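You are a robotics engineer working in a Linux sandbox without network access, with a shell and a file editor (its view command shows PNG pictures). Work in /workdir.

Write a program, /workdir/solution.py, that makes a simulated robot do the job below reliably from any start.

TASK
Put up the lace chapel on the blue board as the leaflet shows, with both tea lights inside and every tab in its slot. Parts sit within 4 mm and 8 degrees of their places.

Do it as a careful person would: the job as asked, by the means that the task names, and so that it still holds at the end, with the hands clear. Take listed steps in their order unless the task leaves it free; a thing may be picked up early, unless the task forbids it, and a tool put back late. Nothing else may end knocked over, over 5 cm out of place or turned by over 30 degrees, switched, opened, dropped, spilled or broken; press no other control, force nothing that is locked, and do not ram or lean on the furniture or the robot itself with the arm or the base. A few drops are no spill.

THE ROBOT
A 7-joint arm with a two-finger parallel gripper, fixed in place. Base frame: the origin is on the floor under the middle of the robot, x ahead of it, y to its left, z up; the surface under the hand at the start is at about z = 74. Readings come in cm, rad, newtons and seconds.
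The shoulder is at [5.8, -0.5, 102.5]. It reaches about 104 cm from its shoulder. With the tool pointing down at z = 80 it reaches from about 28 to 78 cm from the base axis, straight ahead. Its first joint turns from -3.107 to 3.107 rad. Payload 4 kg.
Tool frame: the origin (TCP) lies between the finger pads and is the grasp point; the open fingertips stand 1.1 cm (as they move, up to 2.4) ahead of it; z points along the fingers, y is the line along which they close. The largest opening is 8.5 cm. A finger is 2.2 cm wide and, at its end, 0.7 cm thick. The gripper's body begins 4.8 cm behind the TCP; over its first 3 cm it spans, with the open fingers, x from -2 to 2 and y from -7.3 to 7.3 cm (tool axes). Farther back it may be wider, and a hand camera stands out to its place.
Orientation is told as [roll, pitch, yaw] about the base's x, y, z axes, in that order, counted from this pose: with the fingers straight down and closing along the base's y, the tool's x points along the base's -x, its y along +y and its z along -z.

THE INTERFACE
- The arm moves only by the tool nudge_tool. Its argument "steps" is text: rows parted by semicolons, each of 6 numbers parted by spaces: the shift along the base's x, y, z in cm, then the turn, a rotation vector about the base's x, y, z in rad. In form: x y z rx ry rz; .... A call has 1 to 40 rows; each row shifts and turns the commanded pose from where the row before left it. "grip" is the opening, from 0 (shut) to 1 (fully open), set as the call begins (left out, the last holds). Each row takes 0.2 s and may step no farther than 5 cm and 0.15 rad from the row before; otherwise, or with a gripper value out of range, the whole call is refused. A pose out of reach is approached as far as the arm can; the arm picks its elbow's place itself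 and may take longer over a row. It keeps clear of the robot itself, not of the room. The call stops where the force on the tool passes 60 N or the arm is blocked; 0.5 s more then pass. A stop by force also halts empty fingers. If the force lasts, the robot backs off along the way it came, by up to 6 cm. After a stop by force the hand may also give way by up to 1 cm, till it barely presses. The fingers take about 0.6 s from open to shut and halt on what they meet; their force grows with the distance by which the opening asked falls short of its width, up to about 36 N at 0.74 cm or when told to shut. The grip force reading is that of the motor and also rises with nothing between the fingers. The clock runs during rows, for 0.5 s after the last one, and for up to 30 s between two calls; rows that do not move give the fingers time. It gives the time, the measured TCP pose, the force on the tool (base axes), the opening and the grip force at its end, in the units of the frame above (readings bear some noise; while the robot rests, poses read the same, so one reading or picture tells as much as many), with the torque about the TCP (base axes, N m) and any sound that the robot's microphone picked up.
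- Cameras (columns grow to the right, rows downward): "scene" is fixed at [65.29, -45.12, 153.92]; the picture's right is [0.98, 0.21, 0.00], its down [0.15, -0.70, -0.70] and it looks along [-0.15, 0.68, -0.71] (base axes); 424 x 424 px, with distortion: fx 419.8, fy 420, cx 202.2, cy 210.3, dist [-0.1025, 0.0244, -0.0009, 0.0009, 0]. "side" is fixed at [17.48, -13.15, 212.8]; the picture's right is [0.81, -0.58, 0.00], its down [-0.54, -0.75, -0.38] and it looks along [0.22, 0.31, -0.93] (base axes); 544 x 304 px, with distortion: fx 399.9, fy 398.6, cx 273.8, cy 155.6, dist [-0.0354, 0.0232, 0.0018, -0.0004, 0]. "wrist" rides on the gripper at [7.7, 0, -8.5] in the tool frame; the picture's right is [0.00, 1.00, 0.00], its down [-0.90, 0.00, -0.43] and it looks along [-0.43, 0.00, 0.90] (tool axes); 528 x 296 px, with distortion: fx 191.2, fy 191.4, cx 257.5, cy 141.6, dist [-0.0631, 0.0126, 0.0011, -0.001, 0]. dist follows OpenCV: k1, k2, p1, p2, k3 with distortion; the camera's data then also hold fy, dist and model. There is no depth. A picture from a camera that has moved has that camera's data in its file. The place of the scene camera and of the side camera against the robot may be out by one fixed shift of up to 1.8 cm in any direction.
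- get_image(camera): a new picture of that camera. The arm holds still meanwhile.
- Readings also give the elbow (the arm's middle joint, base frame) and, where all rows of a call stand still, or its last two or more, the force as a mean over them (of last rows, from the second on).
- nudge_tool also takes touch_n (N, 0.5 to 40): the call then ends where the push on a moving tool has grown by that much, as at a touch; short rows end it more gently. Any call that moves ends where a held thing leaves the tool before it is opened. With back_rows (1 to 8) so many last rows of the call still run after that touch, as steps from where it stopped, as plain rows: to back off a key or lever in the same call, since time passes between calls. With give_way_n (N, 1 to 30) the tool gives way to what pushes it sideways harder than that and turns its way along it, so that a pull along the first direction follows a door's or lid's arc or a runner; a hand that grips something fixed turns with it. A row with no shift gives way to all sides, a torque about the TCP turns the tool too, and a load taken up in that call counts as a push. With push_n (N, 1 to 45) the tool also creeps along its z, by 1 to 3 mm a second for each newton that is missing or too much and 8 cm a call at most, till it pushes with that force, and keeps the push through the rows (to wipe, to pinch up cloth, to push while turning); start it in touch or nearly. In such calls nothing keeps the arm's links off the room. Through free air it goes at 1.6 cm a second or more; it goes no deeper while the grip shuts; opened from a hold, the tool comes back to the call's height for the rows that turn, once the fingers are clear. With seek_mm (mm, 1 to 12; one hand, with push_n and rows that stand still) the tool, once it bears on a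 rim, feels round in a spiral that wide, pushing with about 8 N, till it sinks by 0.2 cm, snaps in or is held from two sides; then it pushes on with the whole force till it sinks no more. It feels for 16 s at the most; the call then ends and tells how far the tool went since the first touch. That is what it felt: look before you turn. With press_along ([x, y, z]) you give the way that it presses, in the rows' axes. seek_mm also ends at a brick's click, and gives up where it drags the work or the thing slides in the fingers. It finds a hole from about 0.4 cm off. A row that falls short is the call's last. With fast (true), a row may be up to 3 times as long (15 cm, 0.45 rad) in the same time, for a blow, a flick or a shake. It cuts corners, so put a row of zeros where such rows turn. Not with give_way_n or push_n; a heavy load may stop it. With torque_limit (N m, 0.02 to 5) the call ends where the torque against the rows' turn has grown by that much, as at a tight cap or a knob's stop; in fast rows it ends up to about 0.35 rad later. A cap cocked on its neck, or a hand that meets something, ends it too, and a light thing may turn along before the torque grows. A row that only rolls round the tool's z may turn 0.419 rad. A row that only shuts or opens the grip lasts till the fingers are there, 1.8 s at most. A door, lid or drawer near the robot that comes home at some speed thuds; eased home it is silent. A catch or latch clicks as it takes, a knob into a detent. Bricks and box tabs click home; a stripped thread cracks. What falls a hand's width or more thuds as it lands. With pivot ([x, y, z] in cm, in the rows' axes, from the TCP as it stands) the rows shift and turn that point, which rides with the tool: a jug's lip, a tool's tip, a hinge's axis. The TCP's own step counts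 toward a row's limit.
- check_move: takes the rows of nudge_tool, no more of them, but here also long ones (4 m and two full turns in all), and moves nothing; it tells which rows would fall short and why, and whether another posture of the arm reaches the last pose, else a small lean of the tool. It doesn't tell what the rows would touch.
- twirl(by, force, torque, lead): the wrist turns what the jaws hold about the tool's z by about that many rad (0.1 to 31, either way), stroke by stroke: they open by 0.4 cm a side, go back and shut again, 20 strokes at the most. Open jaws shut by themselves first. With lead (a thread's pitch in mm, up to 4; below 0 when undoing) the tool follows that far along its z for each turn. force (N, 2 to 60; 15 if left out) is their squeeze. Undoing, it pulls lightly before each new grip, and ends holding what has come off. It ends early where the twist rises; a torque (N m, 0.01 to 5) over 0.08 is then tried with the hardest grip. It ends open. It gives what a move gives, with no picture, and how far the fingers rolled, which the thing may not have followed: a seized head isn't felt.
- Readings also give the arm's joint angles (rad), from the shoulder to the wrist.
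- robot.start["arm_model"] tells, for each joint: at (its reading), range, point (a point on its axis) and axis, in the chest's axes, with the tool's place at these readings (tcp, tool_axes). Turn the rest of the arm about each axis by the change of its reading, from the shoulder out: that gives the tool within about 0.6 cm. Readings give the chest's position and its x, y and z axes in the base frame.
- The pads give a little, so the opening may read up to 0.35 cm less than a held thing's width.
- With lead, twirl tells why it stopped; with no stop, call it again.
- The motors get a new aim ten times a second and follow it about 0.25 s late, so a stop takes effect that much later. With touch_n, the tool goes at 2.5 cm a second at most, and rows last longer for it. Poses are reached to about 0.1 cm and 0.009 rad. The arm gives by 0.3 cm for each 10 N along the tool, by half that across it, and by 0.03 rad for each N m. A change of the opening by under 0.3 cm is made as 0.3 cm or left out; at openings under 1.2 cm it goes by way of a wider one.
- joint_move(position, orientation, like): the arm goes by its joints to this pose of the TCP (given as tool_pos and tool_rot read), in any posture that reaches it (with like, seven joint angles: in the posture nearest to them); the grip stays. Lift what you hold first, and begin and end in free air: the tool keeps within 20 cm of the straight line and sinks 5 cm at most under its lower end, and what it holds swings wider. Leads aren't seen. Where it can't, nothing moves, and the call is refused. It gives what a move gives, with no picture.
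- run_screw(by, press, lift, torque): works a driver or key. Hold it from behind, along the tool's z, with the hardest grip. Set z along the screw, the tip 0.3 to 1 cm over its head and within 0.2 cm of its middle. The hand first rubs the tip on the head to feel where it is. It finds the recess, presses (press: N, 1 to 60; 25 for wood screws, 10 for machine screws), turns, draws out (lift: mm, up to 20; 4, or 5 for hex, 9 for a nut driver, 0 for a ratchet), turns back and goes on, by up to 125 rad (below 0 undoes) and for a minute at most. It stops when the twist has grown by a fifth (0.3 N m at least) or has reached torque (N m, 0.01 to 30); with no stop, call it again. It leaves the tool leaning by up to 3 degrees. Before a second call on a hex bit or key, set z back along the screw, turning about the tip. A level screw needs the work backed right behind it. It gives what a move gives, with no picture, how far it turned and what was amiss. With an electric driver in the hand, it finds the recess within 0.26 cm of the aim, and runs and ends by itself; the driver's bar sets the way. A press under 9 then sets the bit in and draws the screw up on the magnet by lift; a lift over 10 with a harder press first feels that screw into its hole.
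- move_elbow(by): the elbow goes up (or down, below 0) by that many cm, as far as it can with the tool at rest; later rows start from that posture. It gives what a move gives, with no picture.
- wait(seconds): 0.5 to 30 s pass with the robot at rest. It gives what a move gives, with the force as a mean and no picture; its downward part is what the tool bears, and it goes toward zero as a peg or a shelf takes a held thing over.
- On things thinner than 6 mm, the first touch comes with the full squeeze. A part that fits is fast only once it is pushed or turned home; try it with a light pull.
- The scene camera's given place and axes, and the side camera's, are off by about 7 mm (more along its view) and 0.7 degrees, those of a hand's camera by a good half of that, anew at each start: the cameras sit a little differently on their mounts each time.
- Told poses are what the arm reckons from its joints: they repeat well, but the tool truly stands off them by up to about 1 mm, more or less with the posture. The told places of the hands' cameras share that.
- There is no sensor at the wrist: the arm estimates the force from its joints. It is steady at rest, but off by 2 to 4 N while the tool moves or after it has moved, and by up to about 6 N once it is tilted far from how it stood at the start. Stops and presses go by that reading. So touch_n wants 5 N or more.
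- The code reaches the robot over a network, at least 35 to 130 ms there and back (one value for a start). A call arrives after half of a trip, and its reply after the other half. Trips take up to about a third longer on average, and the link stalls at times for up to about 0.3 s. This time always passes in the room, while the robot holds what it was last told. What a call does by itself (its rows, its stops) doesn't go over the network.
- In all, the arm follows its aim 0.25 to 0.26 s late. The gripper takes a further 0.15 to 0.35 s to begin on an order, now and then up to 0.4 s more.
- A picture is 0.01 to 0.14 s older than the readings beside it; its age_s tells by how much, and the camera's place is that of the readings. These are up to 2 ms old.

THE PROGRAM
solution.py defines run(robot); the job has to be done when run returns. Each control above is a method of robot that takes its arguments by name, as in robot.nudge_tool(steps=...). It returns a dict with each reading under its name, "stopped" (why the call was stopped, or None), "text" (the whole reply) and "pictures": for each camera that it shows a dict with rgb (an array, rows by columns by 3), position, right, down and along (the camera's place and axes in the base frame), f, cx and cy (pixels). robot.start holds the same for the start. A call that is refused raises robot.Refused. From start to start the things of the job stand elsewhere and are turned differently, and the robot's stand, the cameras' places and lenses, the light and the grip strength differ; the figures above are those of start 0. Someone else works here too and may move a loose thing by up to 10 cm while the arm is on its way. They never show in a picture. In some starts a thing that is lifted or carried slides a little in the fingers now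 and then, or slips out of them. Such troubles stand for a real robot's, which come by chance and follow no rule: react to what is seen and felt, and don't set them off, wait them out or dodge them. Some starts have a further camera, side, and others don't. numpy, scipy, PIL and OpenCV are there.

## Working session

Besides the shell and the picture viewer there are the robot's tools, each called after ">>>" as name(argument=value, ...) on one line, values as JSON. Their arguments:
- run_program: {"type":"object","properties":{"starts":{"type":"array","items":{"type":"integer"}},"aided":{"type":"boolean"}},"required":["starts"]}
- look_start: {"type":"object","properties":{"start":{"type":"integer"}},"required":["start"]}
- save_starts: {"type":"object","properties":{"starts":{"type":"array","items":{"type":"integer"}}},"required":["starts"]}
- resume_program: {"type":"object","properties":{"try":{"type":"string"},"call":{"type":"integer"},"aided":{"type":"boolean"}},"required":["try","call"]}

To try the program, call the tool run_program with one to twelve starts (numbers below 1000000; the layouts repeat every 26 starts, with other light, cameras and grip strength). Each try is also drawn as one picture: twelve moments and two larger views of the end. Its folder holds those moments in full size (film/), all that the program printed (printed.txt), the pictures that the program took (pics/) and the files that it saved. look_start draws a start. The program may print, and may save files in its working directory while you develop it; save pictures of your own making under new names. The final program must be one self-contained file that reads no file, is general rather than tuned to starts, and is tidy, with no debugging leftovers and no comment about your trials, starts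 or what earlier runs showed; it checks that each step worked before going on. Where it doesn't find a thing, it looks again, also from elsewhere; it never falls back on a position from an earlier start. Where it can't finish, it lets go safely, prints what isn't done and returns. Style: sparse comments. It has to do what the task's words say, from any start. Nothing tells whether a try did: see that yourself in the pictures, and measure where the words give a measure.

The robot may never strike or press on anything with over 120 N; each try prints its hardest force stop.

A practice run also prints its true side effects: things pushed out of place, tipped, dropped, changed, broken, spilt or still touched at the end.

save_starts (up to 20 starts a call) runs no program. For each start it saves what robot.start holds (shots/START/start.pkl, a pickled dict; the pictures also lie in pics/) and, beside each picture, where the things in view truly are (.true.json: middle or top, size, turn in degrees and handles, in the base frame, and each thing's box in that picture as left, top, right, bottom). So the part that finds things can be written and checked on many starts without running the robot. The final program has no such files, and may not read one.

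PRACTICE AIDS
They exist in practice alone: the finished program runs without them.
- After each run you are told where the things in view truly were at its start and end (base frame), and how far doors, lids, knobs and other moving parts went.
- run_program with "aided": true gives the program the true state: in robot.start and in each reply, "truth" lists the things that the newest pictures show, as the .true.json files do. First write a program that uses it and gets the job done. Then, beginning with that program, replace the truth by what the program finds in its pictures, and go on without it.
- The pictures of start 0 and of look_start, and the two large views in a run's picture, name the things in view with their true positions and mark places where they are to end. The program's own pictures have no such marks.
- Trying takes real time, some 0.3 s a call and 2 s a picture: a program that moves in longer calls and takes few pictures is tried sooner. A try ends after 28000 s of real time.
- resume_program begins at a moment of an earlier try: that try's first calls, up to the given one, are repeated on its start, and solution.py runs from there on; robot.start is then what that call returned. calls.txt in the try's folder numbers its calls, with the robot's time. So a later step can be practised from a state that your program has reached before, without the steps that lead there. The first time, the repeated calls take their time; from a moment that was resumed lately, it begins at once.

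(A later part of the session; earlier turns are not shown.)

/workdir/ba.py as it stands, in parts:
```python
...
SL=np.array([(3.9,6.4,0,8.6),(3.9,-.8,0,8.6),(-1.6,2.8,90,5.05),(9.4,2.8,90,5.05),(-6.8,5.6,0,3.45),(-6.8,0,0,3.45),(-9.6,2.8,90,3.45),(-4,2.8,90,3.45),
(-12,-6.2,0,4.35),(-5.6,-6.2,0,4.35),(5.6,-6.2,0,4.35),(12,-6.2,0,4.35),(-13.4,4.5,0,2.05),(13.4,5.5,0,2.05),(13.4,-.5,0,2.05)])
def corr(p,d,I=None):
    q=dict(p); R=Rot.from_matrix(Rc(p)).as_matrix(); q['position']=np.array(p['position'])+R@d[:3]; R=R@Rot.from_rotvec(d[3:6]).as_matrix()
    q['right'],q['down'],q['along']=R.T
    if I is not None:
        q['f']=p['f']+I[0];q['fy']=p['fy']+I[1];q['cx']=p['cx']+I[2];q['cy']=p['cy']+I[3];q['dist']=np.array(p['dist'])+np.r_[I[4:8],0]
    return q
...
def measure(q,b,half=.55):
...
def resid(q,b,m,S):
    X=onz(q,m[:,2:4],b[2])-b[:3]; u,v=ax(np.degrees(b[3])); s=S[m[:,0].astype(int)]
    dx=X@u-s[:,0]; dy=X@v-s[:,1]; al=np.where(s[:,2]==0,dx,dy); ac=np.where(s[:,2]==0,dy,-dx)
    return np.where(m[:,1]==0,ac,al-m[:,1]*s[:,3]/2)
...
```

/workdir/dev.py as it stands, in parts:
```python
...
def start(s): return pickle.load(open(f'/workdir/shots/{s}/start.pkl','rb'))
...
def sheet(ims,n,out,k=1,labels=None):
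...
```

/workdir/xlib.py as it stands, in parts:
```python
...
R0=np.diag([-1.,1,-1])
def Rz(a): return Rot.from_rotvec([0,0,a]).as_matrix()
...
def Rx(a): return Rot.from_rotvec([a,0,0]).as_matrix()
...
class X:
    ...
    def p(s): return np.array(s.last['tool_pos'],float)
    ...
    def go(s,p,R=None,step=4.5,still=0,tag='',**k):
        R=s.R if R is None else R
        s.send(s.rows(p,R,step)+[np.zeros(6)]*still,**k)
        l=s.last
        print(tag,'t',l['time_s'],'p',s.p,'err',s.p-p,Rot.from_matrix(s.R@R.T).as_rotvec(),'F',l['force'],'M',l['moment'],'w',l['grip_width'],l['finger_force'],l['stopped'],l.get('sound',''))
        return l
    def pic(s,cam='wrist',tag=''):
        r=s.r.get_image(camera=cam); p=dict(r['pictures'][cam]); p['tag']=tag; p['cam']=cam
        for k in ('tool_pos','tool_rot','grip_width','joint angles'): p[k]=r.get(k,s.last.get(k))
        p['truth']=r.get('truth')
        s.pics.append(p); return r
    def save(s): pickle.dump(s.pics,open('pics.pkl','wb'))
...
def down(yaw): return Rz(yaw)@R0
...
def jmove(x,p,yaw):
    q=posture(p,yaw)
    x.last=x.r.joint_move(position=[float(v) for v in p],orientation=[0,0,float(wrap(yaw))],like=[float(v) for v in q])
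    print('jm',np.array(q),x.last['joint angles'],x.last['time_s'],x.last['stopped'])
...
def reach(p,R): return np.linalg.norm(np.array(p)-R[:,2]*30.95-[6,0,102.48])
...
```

View /workdir/v/a.png

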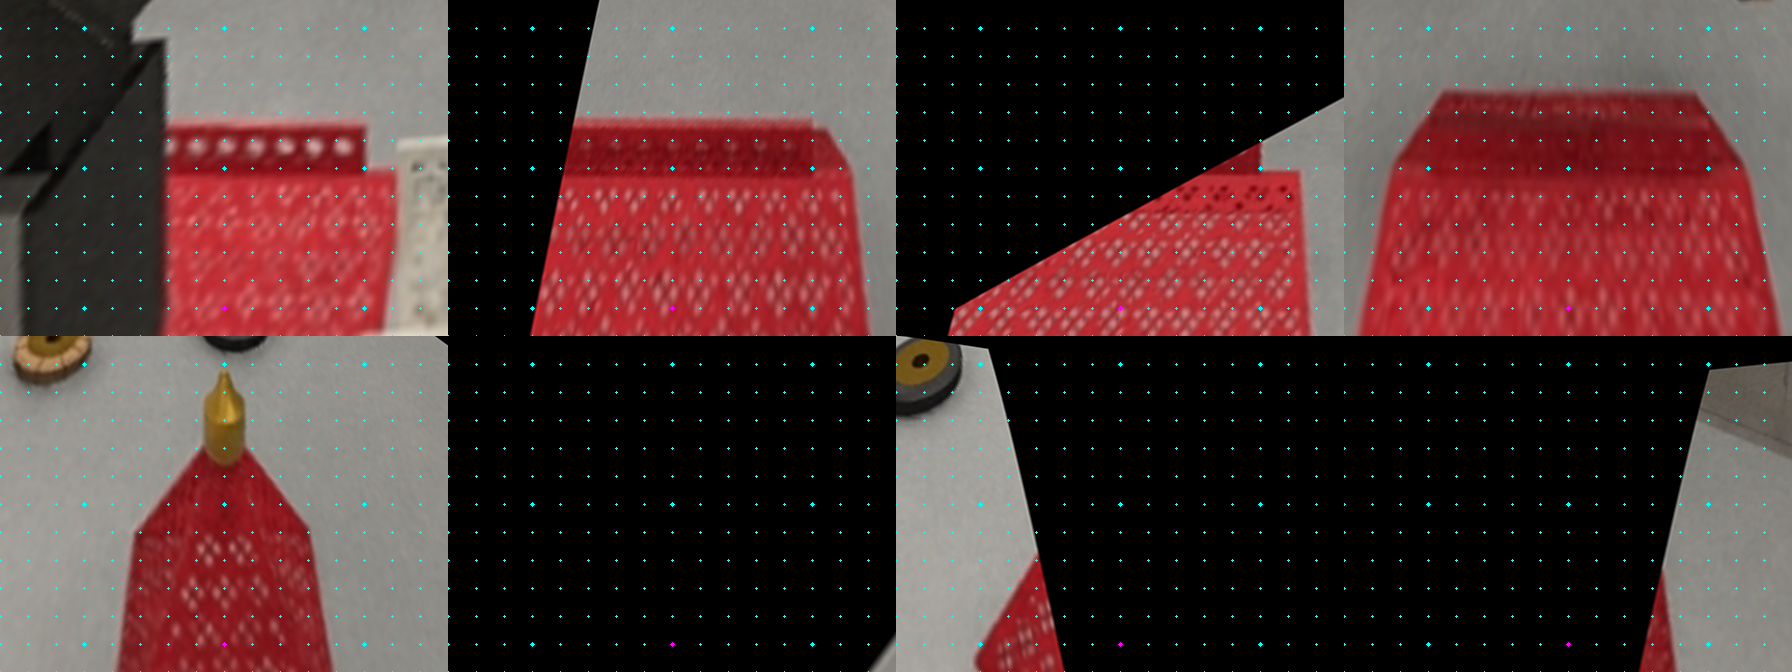

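```bash
cd /workdir; cat > t1.py <<'E'
from ba import *
P=[p for r in ('005','007') for p in pickle.load(open(f'runs/{r}_start7/pics.pkl','rb')) if p['tag'] in('board','rackA','rackB','fingers')]
x=np.r_[45.753,26.326,75.8,-.694,0,0.21,-0.12,.002,-.001,-.002]
for it in range(2):
    M=[measure(corr(p,x[4:10]),x[:4],.55) for p in P]
    PM=[(p,m) for p,m in zip(P,M) if len(m)>15]; print(len(PM))
    f=lambda x:np.concatenate([resid(corr(p,x[4:10]),x[:4],m,SL) for p,m in PM])
    r=least_squares(f,x,loss='cauchy',f_scale=.05,x_scale='jac'); x=r.x; print(x[:4],np.degrees(x[3]),x[4:7],x[7:10]*1000,np.median(abs(r.fun))*1.48,len(r.fun))
print(start(7)['pictures']['scene']['right'])
E
python3 t1.py
cat > body.py <<'E'
def ax(deg): a=np.radians(deg); return np.array([np.cos(a),np.sin(a),0]),np.array([-np.sin(a),np.cos(a),0])
def run(robot):
    x=X(robot)
    x.go(x.p+[0,0,3])
    sc=robot.start['pictures']['scene']
    A=np.array([28.1,42.3,0]);B=np.array([67.2,9.6,0])
    items=[('fence',A-13.3*ax(45.2)[0],315.2,79.0,2.0),('tall',A+1.9*ax(45.2)[0],315.2,87.0,2.0),('fir',B-11.4*ax(36.6)[0],306.6,82.7,2.0),
      ('long',B,306.6,80.6,2.0),('gable',B+7.6*ax(36.6)[0],306.6,84.2,2.0),('roof',np.array([37.12,65.93,0]),309.8,81.5,2.0),('spire',np.array([8.85,47.97,0]),290.2,83.4,3.5),('tea',np.array([71.25,-5.2,0]),270,76.7,5.5)]
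    for name,c,yaw,z,w in items:
        R=down(np.radians(yaw)); hi=np.r_[c[:2],z+4]; top=np.r_[c[:2],104]
        while reach(top,R)>71: top[:2]*=.98
        jmove(x,top,np.radians(yaw)); x.go(hi,R,grip=w/8.5); x.pic('wrist',name+' above')
        x.go(np.r_[c[:2],z],R,step=1); x.go(x.p,R,grip=0,still=4,tag=name); x.pic('wrist',name+' held')
        x.go(hi,R,step=.5); x.pic('wrist',name+' lifted'); x.go(top,R)
        q=x.last['joint angles']
        zt=sc['right']; yt=-sc['along']; Rs=np.array([np.cross(yt,zt),yt,zt]).T; Rs=Rot.from_matrix(Rs).as_matrix()
        at=sc['position']+sc['along']*20-zt*(z-76)*.6
        x.go([45,5,125],down(np.radians(270)))
        x.last=robot.joint_move(position=list(map(float,at+sc['along']*8)),orientation=list(map(float,Rot.from_matrix(Rs@R0).as_euler('xyz'))))
        x.go(at,Rs); x.pic('scene',name); x.pic('wrist',name+' shown')
        if name in('roof','spire','tall'):
            x.go(at,Rs@Rz(np.pi/2*(1 if x.last['joint angles'][6]>0 else -1))); x.pic('scene',name)
        if name in('roof','spire'):
            x.go(at+zt*3+sc['along']*5,Rs@Rx(-.9)); x.pic('scene',name)
        x.go(at+sc['along']*8,Rs)
        jmove(x,[45,5,120],np.radians(270))
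        jmove(x,top,np.radians(yaw)); x.go(hi,R)
        x.go(np.r_[c[:2],z+1.5],R)
        x.go(np.r_[c[:2],z-.1],R,step=.2,touch_n=8,tag='insert '+name); print(x.last['text'])
        x.go(x.p,grip=w/8.5,still=3); x.go(hi,R); x.go(top,R)
    x.save()
E
cat xlib.py body.py > solution.py
```

```text
37
[45.763 26.303 73.77  -0.693] -39.70642499750361 [ 0.032 -0.647  1.723] [ 2.255  0.09  -3.521] 0.025043907112486847 1902
37
[45.764 26.302 73.811 -0.693] -39.70632422201028 [ 0.031 -0.63   1.686] [ 2.227  0.141 -3.507] 0.025223924330801294 1988
[0.981 0.196 0.   ]
```

>>> run_program(starts=[7], aided=true)

```text
start 7: the program ran to its end; ended at 347 s after 195 calls; force stops 0; side effects: none; picture: runs/008_start7/film.png
truly, at the start (base frame, cm): blue slotted board middle [45.7, 26.4, 75.1], turned -40.0 degrees; lace fence middle [18.8, 32.9, 76.8], turned -45.0 degrees; lace fence middle [21.4, 35.6, 76.8], turned -45.0 degrees; lace fence middle [24.1, 38.3, 76.8], turned -45.0 degrees; lace fence middle [26.8, 41.0, 76.8], turned -45.0 degrees; tall lace wall middle [29.5, 43.8, 81.1], turned -45.0 degrees; tall lace wall middle [32.2, 46.5, 81.1], turned -45.0 degrees; tall lace wall middle [34.9, 49.2, 81.1], turned -45.0 degrees; tall lace wall middle [37.5, 51.9, 81.1], turned -45.0 degrees; lace fir middle [58.0, 2.8, 79.2], turned -53.0 degrees; lace fir middle [61.1, 5.1, 79.2], turned -53.0 degrees; lace fir middle [64.1, 7.4, 79.2], turned -53.0 degrees; long lace wall middle [67.2, 9.6, 77.9], turned -53.0 degrees; long lace wall middle [70.2, 11.9, 77.9], turned -53.0 degrees; lace gable middle [73.3, 14.2, 79.9], turned -53.0 degrees; lace gable middle [76.3, 16.4, 79.9], turned -53.0 degrees
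truly, at the end (base frame, cm): blue slotted board middle [45.7, 26.4, 75.1], turned -40.0 degrees; lace fence middle [18.7, 32.9, 76.8], turned -45.0 degrees; lace fence middle [21.4, 35.6, 76.8], turned -45.0 degrees; lace fence middle [24.1, 38.3, 76.8], turned -45.0 degrees; lace fence middle [26.7, 41.0, 76.8], turned -45.0 degrees; tall lace wall middle [29.3, 43.6, 81.1], turned -45.0 degrees; tall lace wall middle [32.1, 46.4, 81.1], turned -45.0 degrees; tall lace wall middle [34.7, 49.1, 81.1], turned -45.0 degrees; tall lace wall middle [37.4, 51.8, 81.1], turned -45.0 degrees; lace fir middle [58.0, 2.9, 79.2], turned -53.0 degrees; lace fir middle [61.0, 5.1, 79.2], turned -53.0 degrees; lace fir middle [64.1, 7.4, 79.2], turned -53.0 degrees; long lace wall middle [67.2, 9.7, 77.9], turned -53.0 degrees; long lace wall middle [70.2, 11.9, 77.9], turned -53.0 degrees; lace gable middle [44.1, 9.1, 74.1], turned -104.0 degrees; lace gable middle [76.3, 16.5, 79.9], turned -53.0 degrees
.1 None 
 t 311.5 p [71.24 -5.14 76.74] err [-0.01  0.06  0.04] [ 0.     0.    -0.003] F [-0.9, 0.0, 1.5] M [-0.05, -0.21, -0.06] w 5.49 0.0 None 
tea t 313.1 p [71.27 -5.16 76.75] err [ 0.03 -0.02  0.01] [-0.    -0.002 -0.003] F [-1.0, -0.3, 1.3] M [-0.05, -0.25, -0.06] w 3.53 23.1 None 
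 t 315.3 p [71.29 -5.2  80.72] err [0.04 0.   0.02] [-0.002  0.005  0.005] F [-2.7, -1.2, -1.3] M [0.16, -0.48, 0.02] w 3.53 22.5 None 
 t 317.2 p [ 68.39  -5.07 103.97] err [-0.038 -0.076 -0.03 ] [ 0.007 -0.    -0.002] F [-3.5, -0.3, 0.2] M [0.08, -0.58, -0.18] w 3.53 22.8 None 
 t 319.3 p [ 44.99   5.09 125.07] err [-0.01  0.09  0.07] [-0.007 -0.     0.004] F [-2.3, 1.4, -1.7] M [-0.09, -0.39, 0.03] w 3.53 22.5 None 
 t 326.1 p [ 53.57 -18.22 147.77] err [-0.02  -0.036  0.028] [ 0.    -0.002  0.   ] F [-1.8, -3.1, 2.7] M [-0.63, 0.24, 0.28] w 3.53 23.0 None 
 t 327.9 p [ 52.72 -13.86 141.24] err [ 0.013 -0.099  0.105] [-0.003  0.003  0.001] F [-0.9, -2.4, 0.1] M [-0.42, -0.15, 0.37] w 3.53 23.1 None 
jm [0.128 0.209 0.    1.127 0.    1.806 1.443] [0.14, 0.204, 0.023, 1.131, -0.005, 1.799, 1.456] 334.1 None
jm [-0.08   0.847  0.     0.576  0.     1.718  1.651] [-0.082, 0.853, 0.0, 0.564, 0.0, 1.726, 1.656] 336.5 None
 t 339.0 p [71.23 -5.09 80.81] err [-0.02  0.11  0.11] [ 0.002 -0.002 -0.005] F [-2.1, -0.4, -1.2] M [0.08, -0.3, 0.03] w 3.53 23.2 None 
 t 339.9 p [71.23 -5.23 78.22] err [-0.02 -0.03  0.02] [ 0.002 -0.002  0.003] F [-3.1, -0.8, -2.0] M [-0.02, -0.35, -0.06] w 3.53 22.8 None 
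insert tea t 342.2 p [71.21 -5.23 76.74] err [-0.04 -0.03  0.14] [ 0.002 -0.002  0.003] F [-4.2, -0.1, 2.7] M [-0.16, -0.45, 0.0] w 3.53 22.9 None 
time_s: 342.2
tool_pos: [71.21, -5.23, 76.74]
tool_rot: [0.002, 0.002, -1.568]
force: [-4.2, -0.1, 2.7]
moment: [-0.16, -0.45, 0.0]
grip_width: 3.53
finger_force: 22.9
joint angles: [-0.093, 1.093, -0.024, 0.946, 0.023, 1.101, 1.646]
elbow: [43.08, -4.02, 121.78]
joints allow a turn about the tool's z of: [5.236, -1.745]
chest position: [-0.02, -0.0, 102.48]
chest axes: [[1.0, 0.0, 0.0001], [0.0, 1.0, 0.0], [-0.0001, 0.0, 1.0]]
 t 344.8 p [71.07 -5.2  76.45] err [-0.14  0.03 -0.29] [-0.009 -0.     0.001] F [-3.9, -1.0, 0.3] M [0.12, -0.69, 0.04] w 5.49 0.0 None 
 t 345.5 p [71.34 -5.25 80.74] err [ 0.09 -0.05  0.04] [ 0.002 -0.002 -0.005] F [-3.7, -1.9, -1.0] M [0.24, -0.56, -0.05] w 5.49 0.1 None 
 t 347.2 p [ 68.36  -5.02 104.02] err [-0.069 -0.026  0.02 ] [-0.     0.005  0.004] F [-2.1, -0.8, -2.0] M [0.1, -0.36, 0.13] w 5.49 0.1 None
```

```bash
cd /workdir; grep -E "^(insert|fence|tall|fir|long|gable|roof|spire|tea|sound|stopped)" runs/008_start7/printed.txt; python3 -c "
from dev import *
P=pickle.load(open('runs/008_start7/pics.pkl','rb'))
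sheet([p['rgb'] for p in P if p['cam']=='scene'],4,'v/a.png',1.15)
"
```

```text
fence t 9.1 p [18.76 32.89 78.99] err [0.03 0.03 0.03] [ 0.001  0.001 -0.004] F [-3.5, 0.3, 0.8] M [-0.09, -0.69, -0.08] w 0.25 17.4 None 
insert fence t 39.2 p [18.76 32.87 79.19] err [0.032 0.007 0.29 ] [-0.003  0.003 -0.   ] F [-2.6, -0.6, 6.3] M [-0.15, -0.31, -0.03] w 0.25 17.1 None 
tall t 50.2 p [29.47 43.63 86.97] err [0.1  0.02 0.01] [ 0.    -0.003 -0.   ] F [-3.4, -2.8, -0.6] M [0.18, -0.54, -0.15] w 0.25 17.3 None 
insert tall t 82.0 p [29.52 43.75 86.98] err [0.081 0.102 0.08 ] [-0.002  0.002  0.006] F [-4.2, -1.3, 1.7] M [0.04, -0.41, 0.03] w 0.25 16.9 None 
fir t 93.6 p [58.01  2.76 82.64] err [ 0.01  0.   -0.04] [0.002 0.002 0.004] F [-3.4, 0.9, 0.4] M [-0.16, -0.61, 0.04] w 0.25 17.2 None 
insert fir t 119.1 p [58.12  2.73 83.98] err [ 0.072 -0.073  1.38 ] [0.    0.    0.002] F [-2.3, -0.9, -1.0] M [0.01, -0.42, 0.03] w 0.25 17.9 stopped in row 5: the force on the tool changed by as much as was asked; the commanded pose now lies on the row's line, as far along as the tool got 
stopped in row 5: the force on the tool changed by as much as was asked; the commanded pose now lies on the row's line, as far along as the tool got
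long t 131.3 p [67.1   9.58 80.48] err [-0.2  -0.07 -0.21] [ 0.002  0.001 -0.002] F [-5.1, -0.6, -0.3] M [-0.1, -0.33, 0.13] w 0.25 17.4 None 
insert long t 157.8 p [67.27  9.57 80.9 ] err [ 0.07 -0.03  0.4 ] [ 0.003 -0.004 -0.002] F [-3.8, -3.8, 13.1] M [0.13, -0.17, -0.02] w 0.25 17.3 None 
gable t 169.5 p [73.29 14.14 84.19] err [0.03 0.   0.05] [-0.003  0.004 -0.003] F [-3.2, -3.1, 1.0] M [-0.08, -0.21, -0.06] w 0.25 17.5 None 
insert gable t 194.9 p [73.34 14.05 84.03] err [ 0.039 -0.081 -0.07 ] [-0.001  0.002  0.005] F [-4.5, -0.9, 0.2] M [0.05, -0.56, 0.06] w 0.0 18.5 None 
roof t 208.0 p [37.09 65.92 81.53] err [-0.11 -0.02 -0.01] [ 0.001 -0.002  0.003] F [-3.0, -2.1, -1.5] M [0.29, -0.43, -0.07] w 0.25 17.3 None 
insert roof t 248.3 p [37.11 65.92 81.97] err [-0.01 -0.01  0.57] [ 0.005 -0.003  0.   ] F [-2.0, -2.2, 5.9] M [0.04, -0.23, 0.14] w 0.25 16.9 None 
spire t 261.6 p [ 8.89 48.03 83.4 ] err [-0.01  0.03  0.02] [-0.001 -0.004 -0.007] F [-3.3, -0.3, -0.1] M [-0.1, -0.53, -0.03] w 0.0 18.5 None 
insert spire t 299.3 p [ 8.83 47.88 83.31] err [-0.02 -0.09  0.01] [ 0.002 -0.005  0.002] F [-3.1, -0.9, -0.3] M [0.06, -0.51, 0.12] w 0.0 18.7 None 
tea t 313.1 p [71.27 -5.16 76.75] err [ 0.03 -0.02  0.01] [-0.    -0.002 -0.003] F [-1.0, -0.3, 1.3] M [-0.05, -0.25, -0.06] w 3.53 23.1 None 
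insert tea t 342.2 p [71.21 -5.23 76.74] err [-0.04 -0.03  0.14] [ 0.002 -0.002  0.003] F [-4.2, -0.1, 2.7] M [-0.16, -0.45, 0.0] w 3.53 22.9 None 
```

View /workdir/v/a.png

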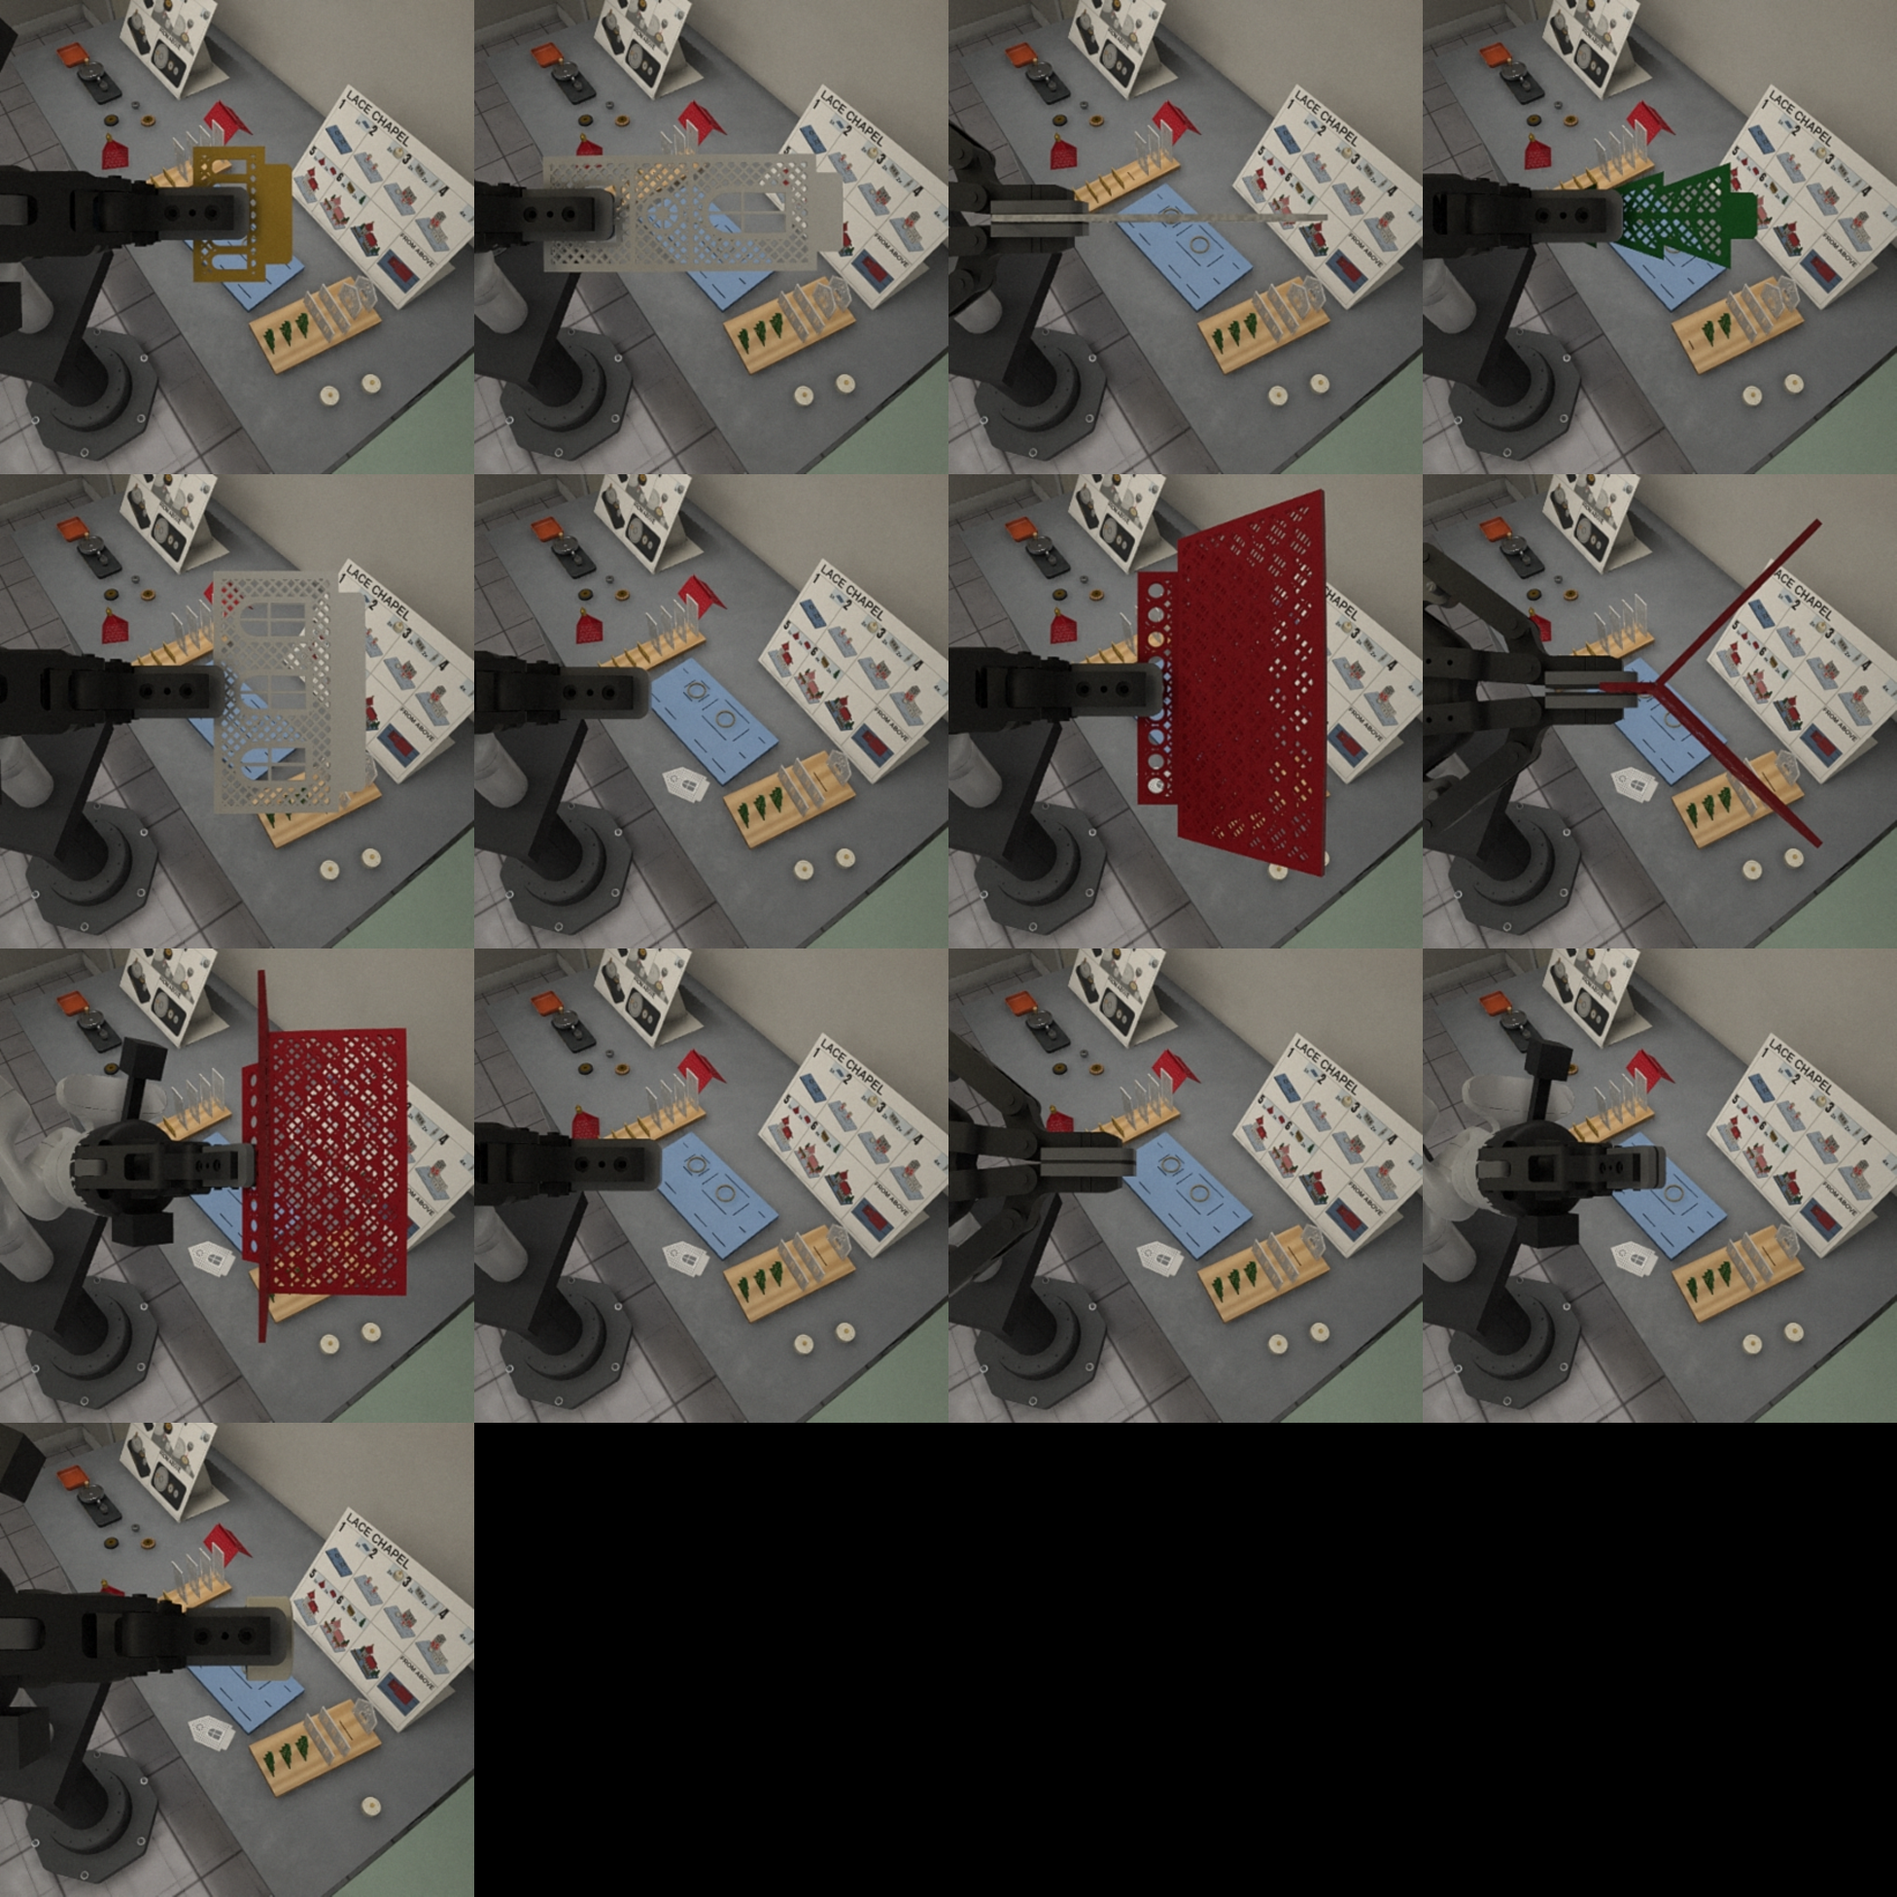

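```bash
cd /workdir; grep -E "^ ?(jm|t|insert|fence|tall|fir|long|gable|roof|spire|tea|sound|stopped) " runs/008_start7/printed.txt | sed -E 's/\] \[[^]]*\] F/] F/' | awk '/^long/,/^insert gable/' | cut -c1-230; python3 -c "
from dev import *
P=[p for p in pickle.load(open('runs/008_start7/pics.pkl','rb')) if p['cam']=='wrist']
sheet([p['rgb'][40:230,185:335] for p in P],8,'v/a.png',1.65,[p['tag'] for p in P])
"
```

```text
long t 131.3 p [67.1   9.58 80.48] err [-0.2  -0.07 -0.21] F [-5.1, -0.6, -0.3] M [-0.1, -0.33, 0.13] w 0.25 17.4 None 
 t 133.9 p [67.29  9.59 84.7 ] err [ 0.09 -0.01  0.1 ] F [-2.4, -0.5, -0.6] M [0.02, -0.33, -0.18] w 0.25 17.8 None 
 t 135.7 p [ 67.21   9.56 103.97] err [ 0.01 -0.04 -0.03] F [-4.5, -0.5, -0.8] M [0.04, -0.79, 0.07] w 0.25 17.4 None 
 t 137.6 p [ 44.93   5.01 124.92] err [-0.07  0.01 -0.08] F [-3.3, -0.1, -0.5] M [0.01, -0.51, 0.01] w 0.25 17.2 None 
 t 143.8 p [ 51.23 -18.76 147.7 ] err [-0.065 -0.118 -0.042] F [-1.3, -2.0, -0.1] M [-0.47, -0.22, 0.27] w 0.25 17.3 None 
 t 145.0 p [ 50.47 -14.09 141.09] err [ 0.058  0.129 -0.045] F [-2.1, -3.4, 2.2] M [-0.66, 0.02, 0.41] w 0.25 16.8 None 
jm [0.128 0.209 0.    1.127 0.    1.806 1.443] [0.145, 0.209, 0.033, 1.127, -0.01, 1.806, 1.459] 150.3 None
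jm [0.156 0.819 0.    0.633 0.    1.69  2.054] [0.143, 0.819, -0.031, 0.634, 0.021, 1.688, 2.049] 152.8 None
 t 154.3 p [67.24  9.52 84.56] err [ 0.04 -0.08 -0.04] F [-2.4, 0.2, -0.2] M [-0.05, -0.34, -0.04] w 0.25 17.5 None 
 t 155.1 p [67.31  9.61 82.68] err [0.11 0.01 0.58] F [-2.6, -1.4, 8.0] M [-0.13, -0.26, -0.01] w 0.25 17.2 None 
insert long t 157.8 p [67.27  9.57 80.9 ] err [ 0.07 -0.03  0.4 ] F [-3.8, -3.8, 13.1] M [0.13, -0.17, -0.02] w 0.25 17.3 None 
 t 160.0 p [67.36  9.63 80.97] err [0.09 0.06 0.07] F [-1.5, 0.0, 0.0] M [0.19, -0.38, -0.01] w 1.96 0.1 None 
 t 160.9 p [66.86  9.57 83.53] err [-0.34 -0.03 -1.07] F [-3.4, -1.6, -1.0] M [0.2, -0.47, -0.08] w 1.99 0.0 None 
 t 162.5 p [ 67.2    9.66 103.96] err [ 0.    0.06 -0.04] F [-3.5, -1.1, -1.2] M [0.01, -0.63, -0.07] w 1.99 0.1 None 
jm [0.208 0.863 0.    0.545 0.    1.734 2.001] [0.194, 0.864, -0.049, 0.543, 0.038, 1.735, 1.988] 163.4 None
 t 165.5 p [73.33 14.15 88.21] err [0.029 0.019 0.01 ] F [-2.4, -1.7, -2.2] M [0.14, -0.29, 0.01] w 1.99 0.1 None 
 t 167.2 p [73.26 14.14 84.14] err [-0.041  0.009 -0.06 ] F [-2.9, -0.5, -1.7] M [-0.01, -0.48, 0.02] w 1.99 0.0 None 
gable t 169.5 p [73.29 14.14 84.19] err [0.03 0.   0.05] F [-3.2, -3.1, 1.0] M [-0.08, -0.21, -0.06] w 0.25 17.5 None 
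 t 171.9 p [73.32 14.21 88.19] err [ 0.019  0.079 -0.01 ] F [-3.2, -0.3, -1.5] M [0.02, -0.59, -0.11] w 0.25 17.3 None 
 t 173.3 p [ 67.53  13.   103.97] err [-0.081 -0.034 -0.03 ] F [-3.0, -1.1, -0.9] M [-0.01, -0.54, 0.01] w 0.25 16.7 None 
 t 175.5 p [ 48.41   6.24 121.77] err [ 3.41  1.24 -3.23] F [-4.5, 0.8, 0.4] M [0.05, -0.68, -0.01] w 0.0 18.5 stopped in row 7: the held thing left the tool; the commanded pose is now the measured one 
 t 181.5 p [ 49.16 -19.12 147.64] err [-0.017 -0.055 -0.102] F [-0.7, -1.6, -0.4] M [-0.52, -0.3, 0.19] w 0.0 18.6 None 
 t 182.7 p [ 48.35 -14.59 141.18] err [0.056 0.052 0.045] F [0.0, -2.9, 2.2] M [-0.47, 0.02, 0.48] w 0.0 18.6 None 
jm [0.128 0.209 0.    1.127 0.    1.806 1.443] [0.12, 0.211, -0.009, 1.124, 0.003, 1.808, 1.44] 187.8 None
jm [0.208 0.863 0.    0.545 0.    1.734 2.001] [0.201, 0.869, -0.028, 0.532, 0.023, 1.74, 1.993] 190.2 None
 t 191.7 p [73.21 14.13 88.09] err [-0.091 -0.001 -0.11 ] F [-4.6, -1.5, -1.2] M [0.2, -0.65, -0.03] w 0.0 18.9 None 
 t 192.6 p [73.3  14.18 85.78] err [-0.001  0.049  0.08 ] F [-1.8, -1.5, 0.1] M [0.21, -0.28, -0.12] w 0.0 19.0 None 
insert gable t 194.9 p [73.34 14.05 84.03] err [ 0.039 -0.081 -0.07 ] F [-4.5, -0.9, 0.2] M [0.05, -0.56, 0.06] w 0.0 18.5 None 
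```

View /workdir/v/a.png

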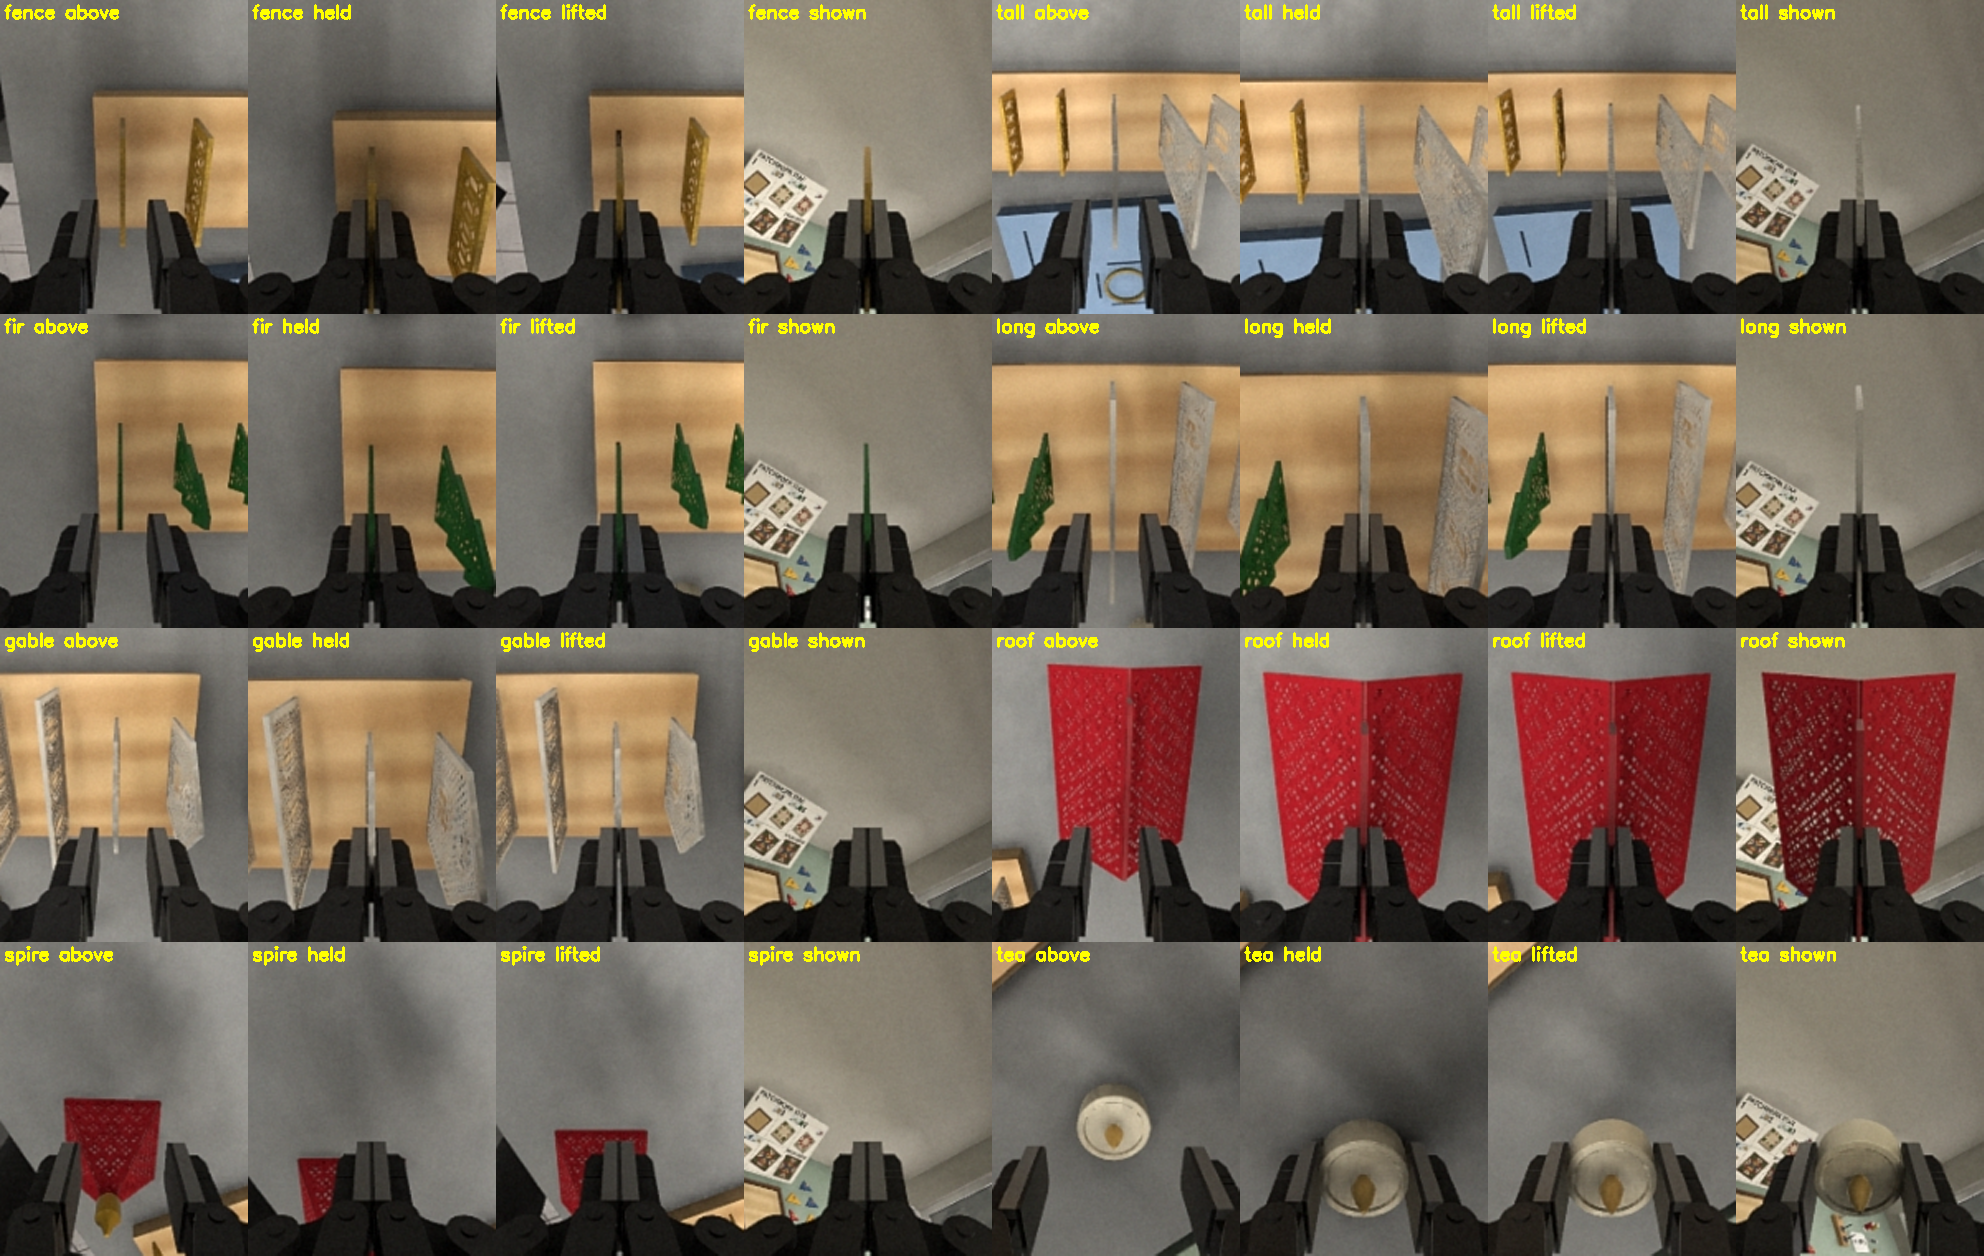

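```bash
cd /workdir; python3 -c "
from dev import *
P=[p for p in pickle.load(open('runs/008_start7/pics.pkl','rb')) if p['cam']=='scene']
def crop(i,x,y,w=50,h=60): return np.clip(P[i]['rgb'][y-h//2:y+h//2,x-w//2:x+w//2]*1.35,0,255).astype(np.uint8)
sheet([crop(2,325,194),crop(1,320,160),crop(1,320,225),crop(3,288,193),crop(0,250,150),crop(4,316,105),crop(4,316,285),crop(7,240,190)],4,'v/a.png',9)
"
```

```text
(no output)
```

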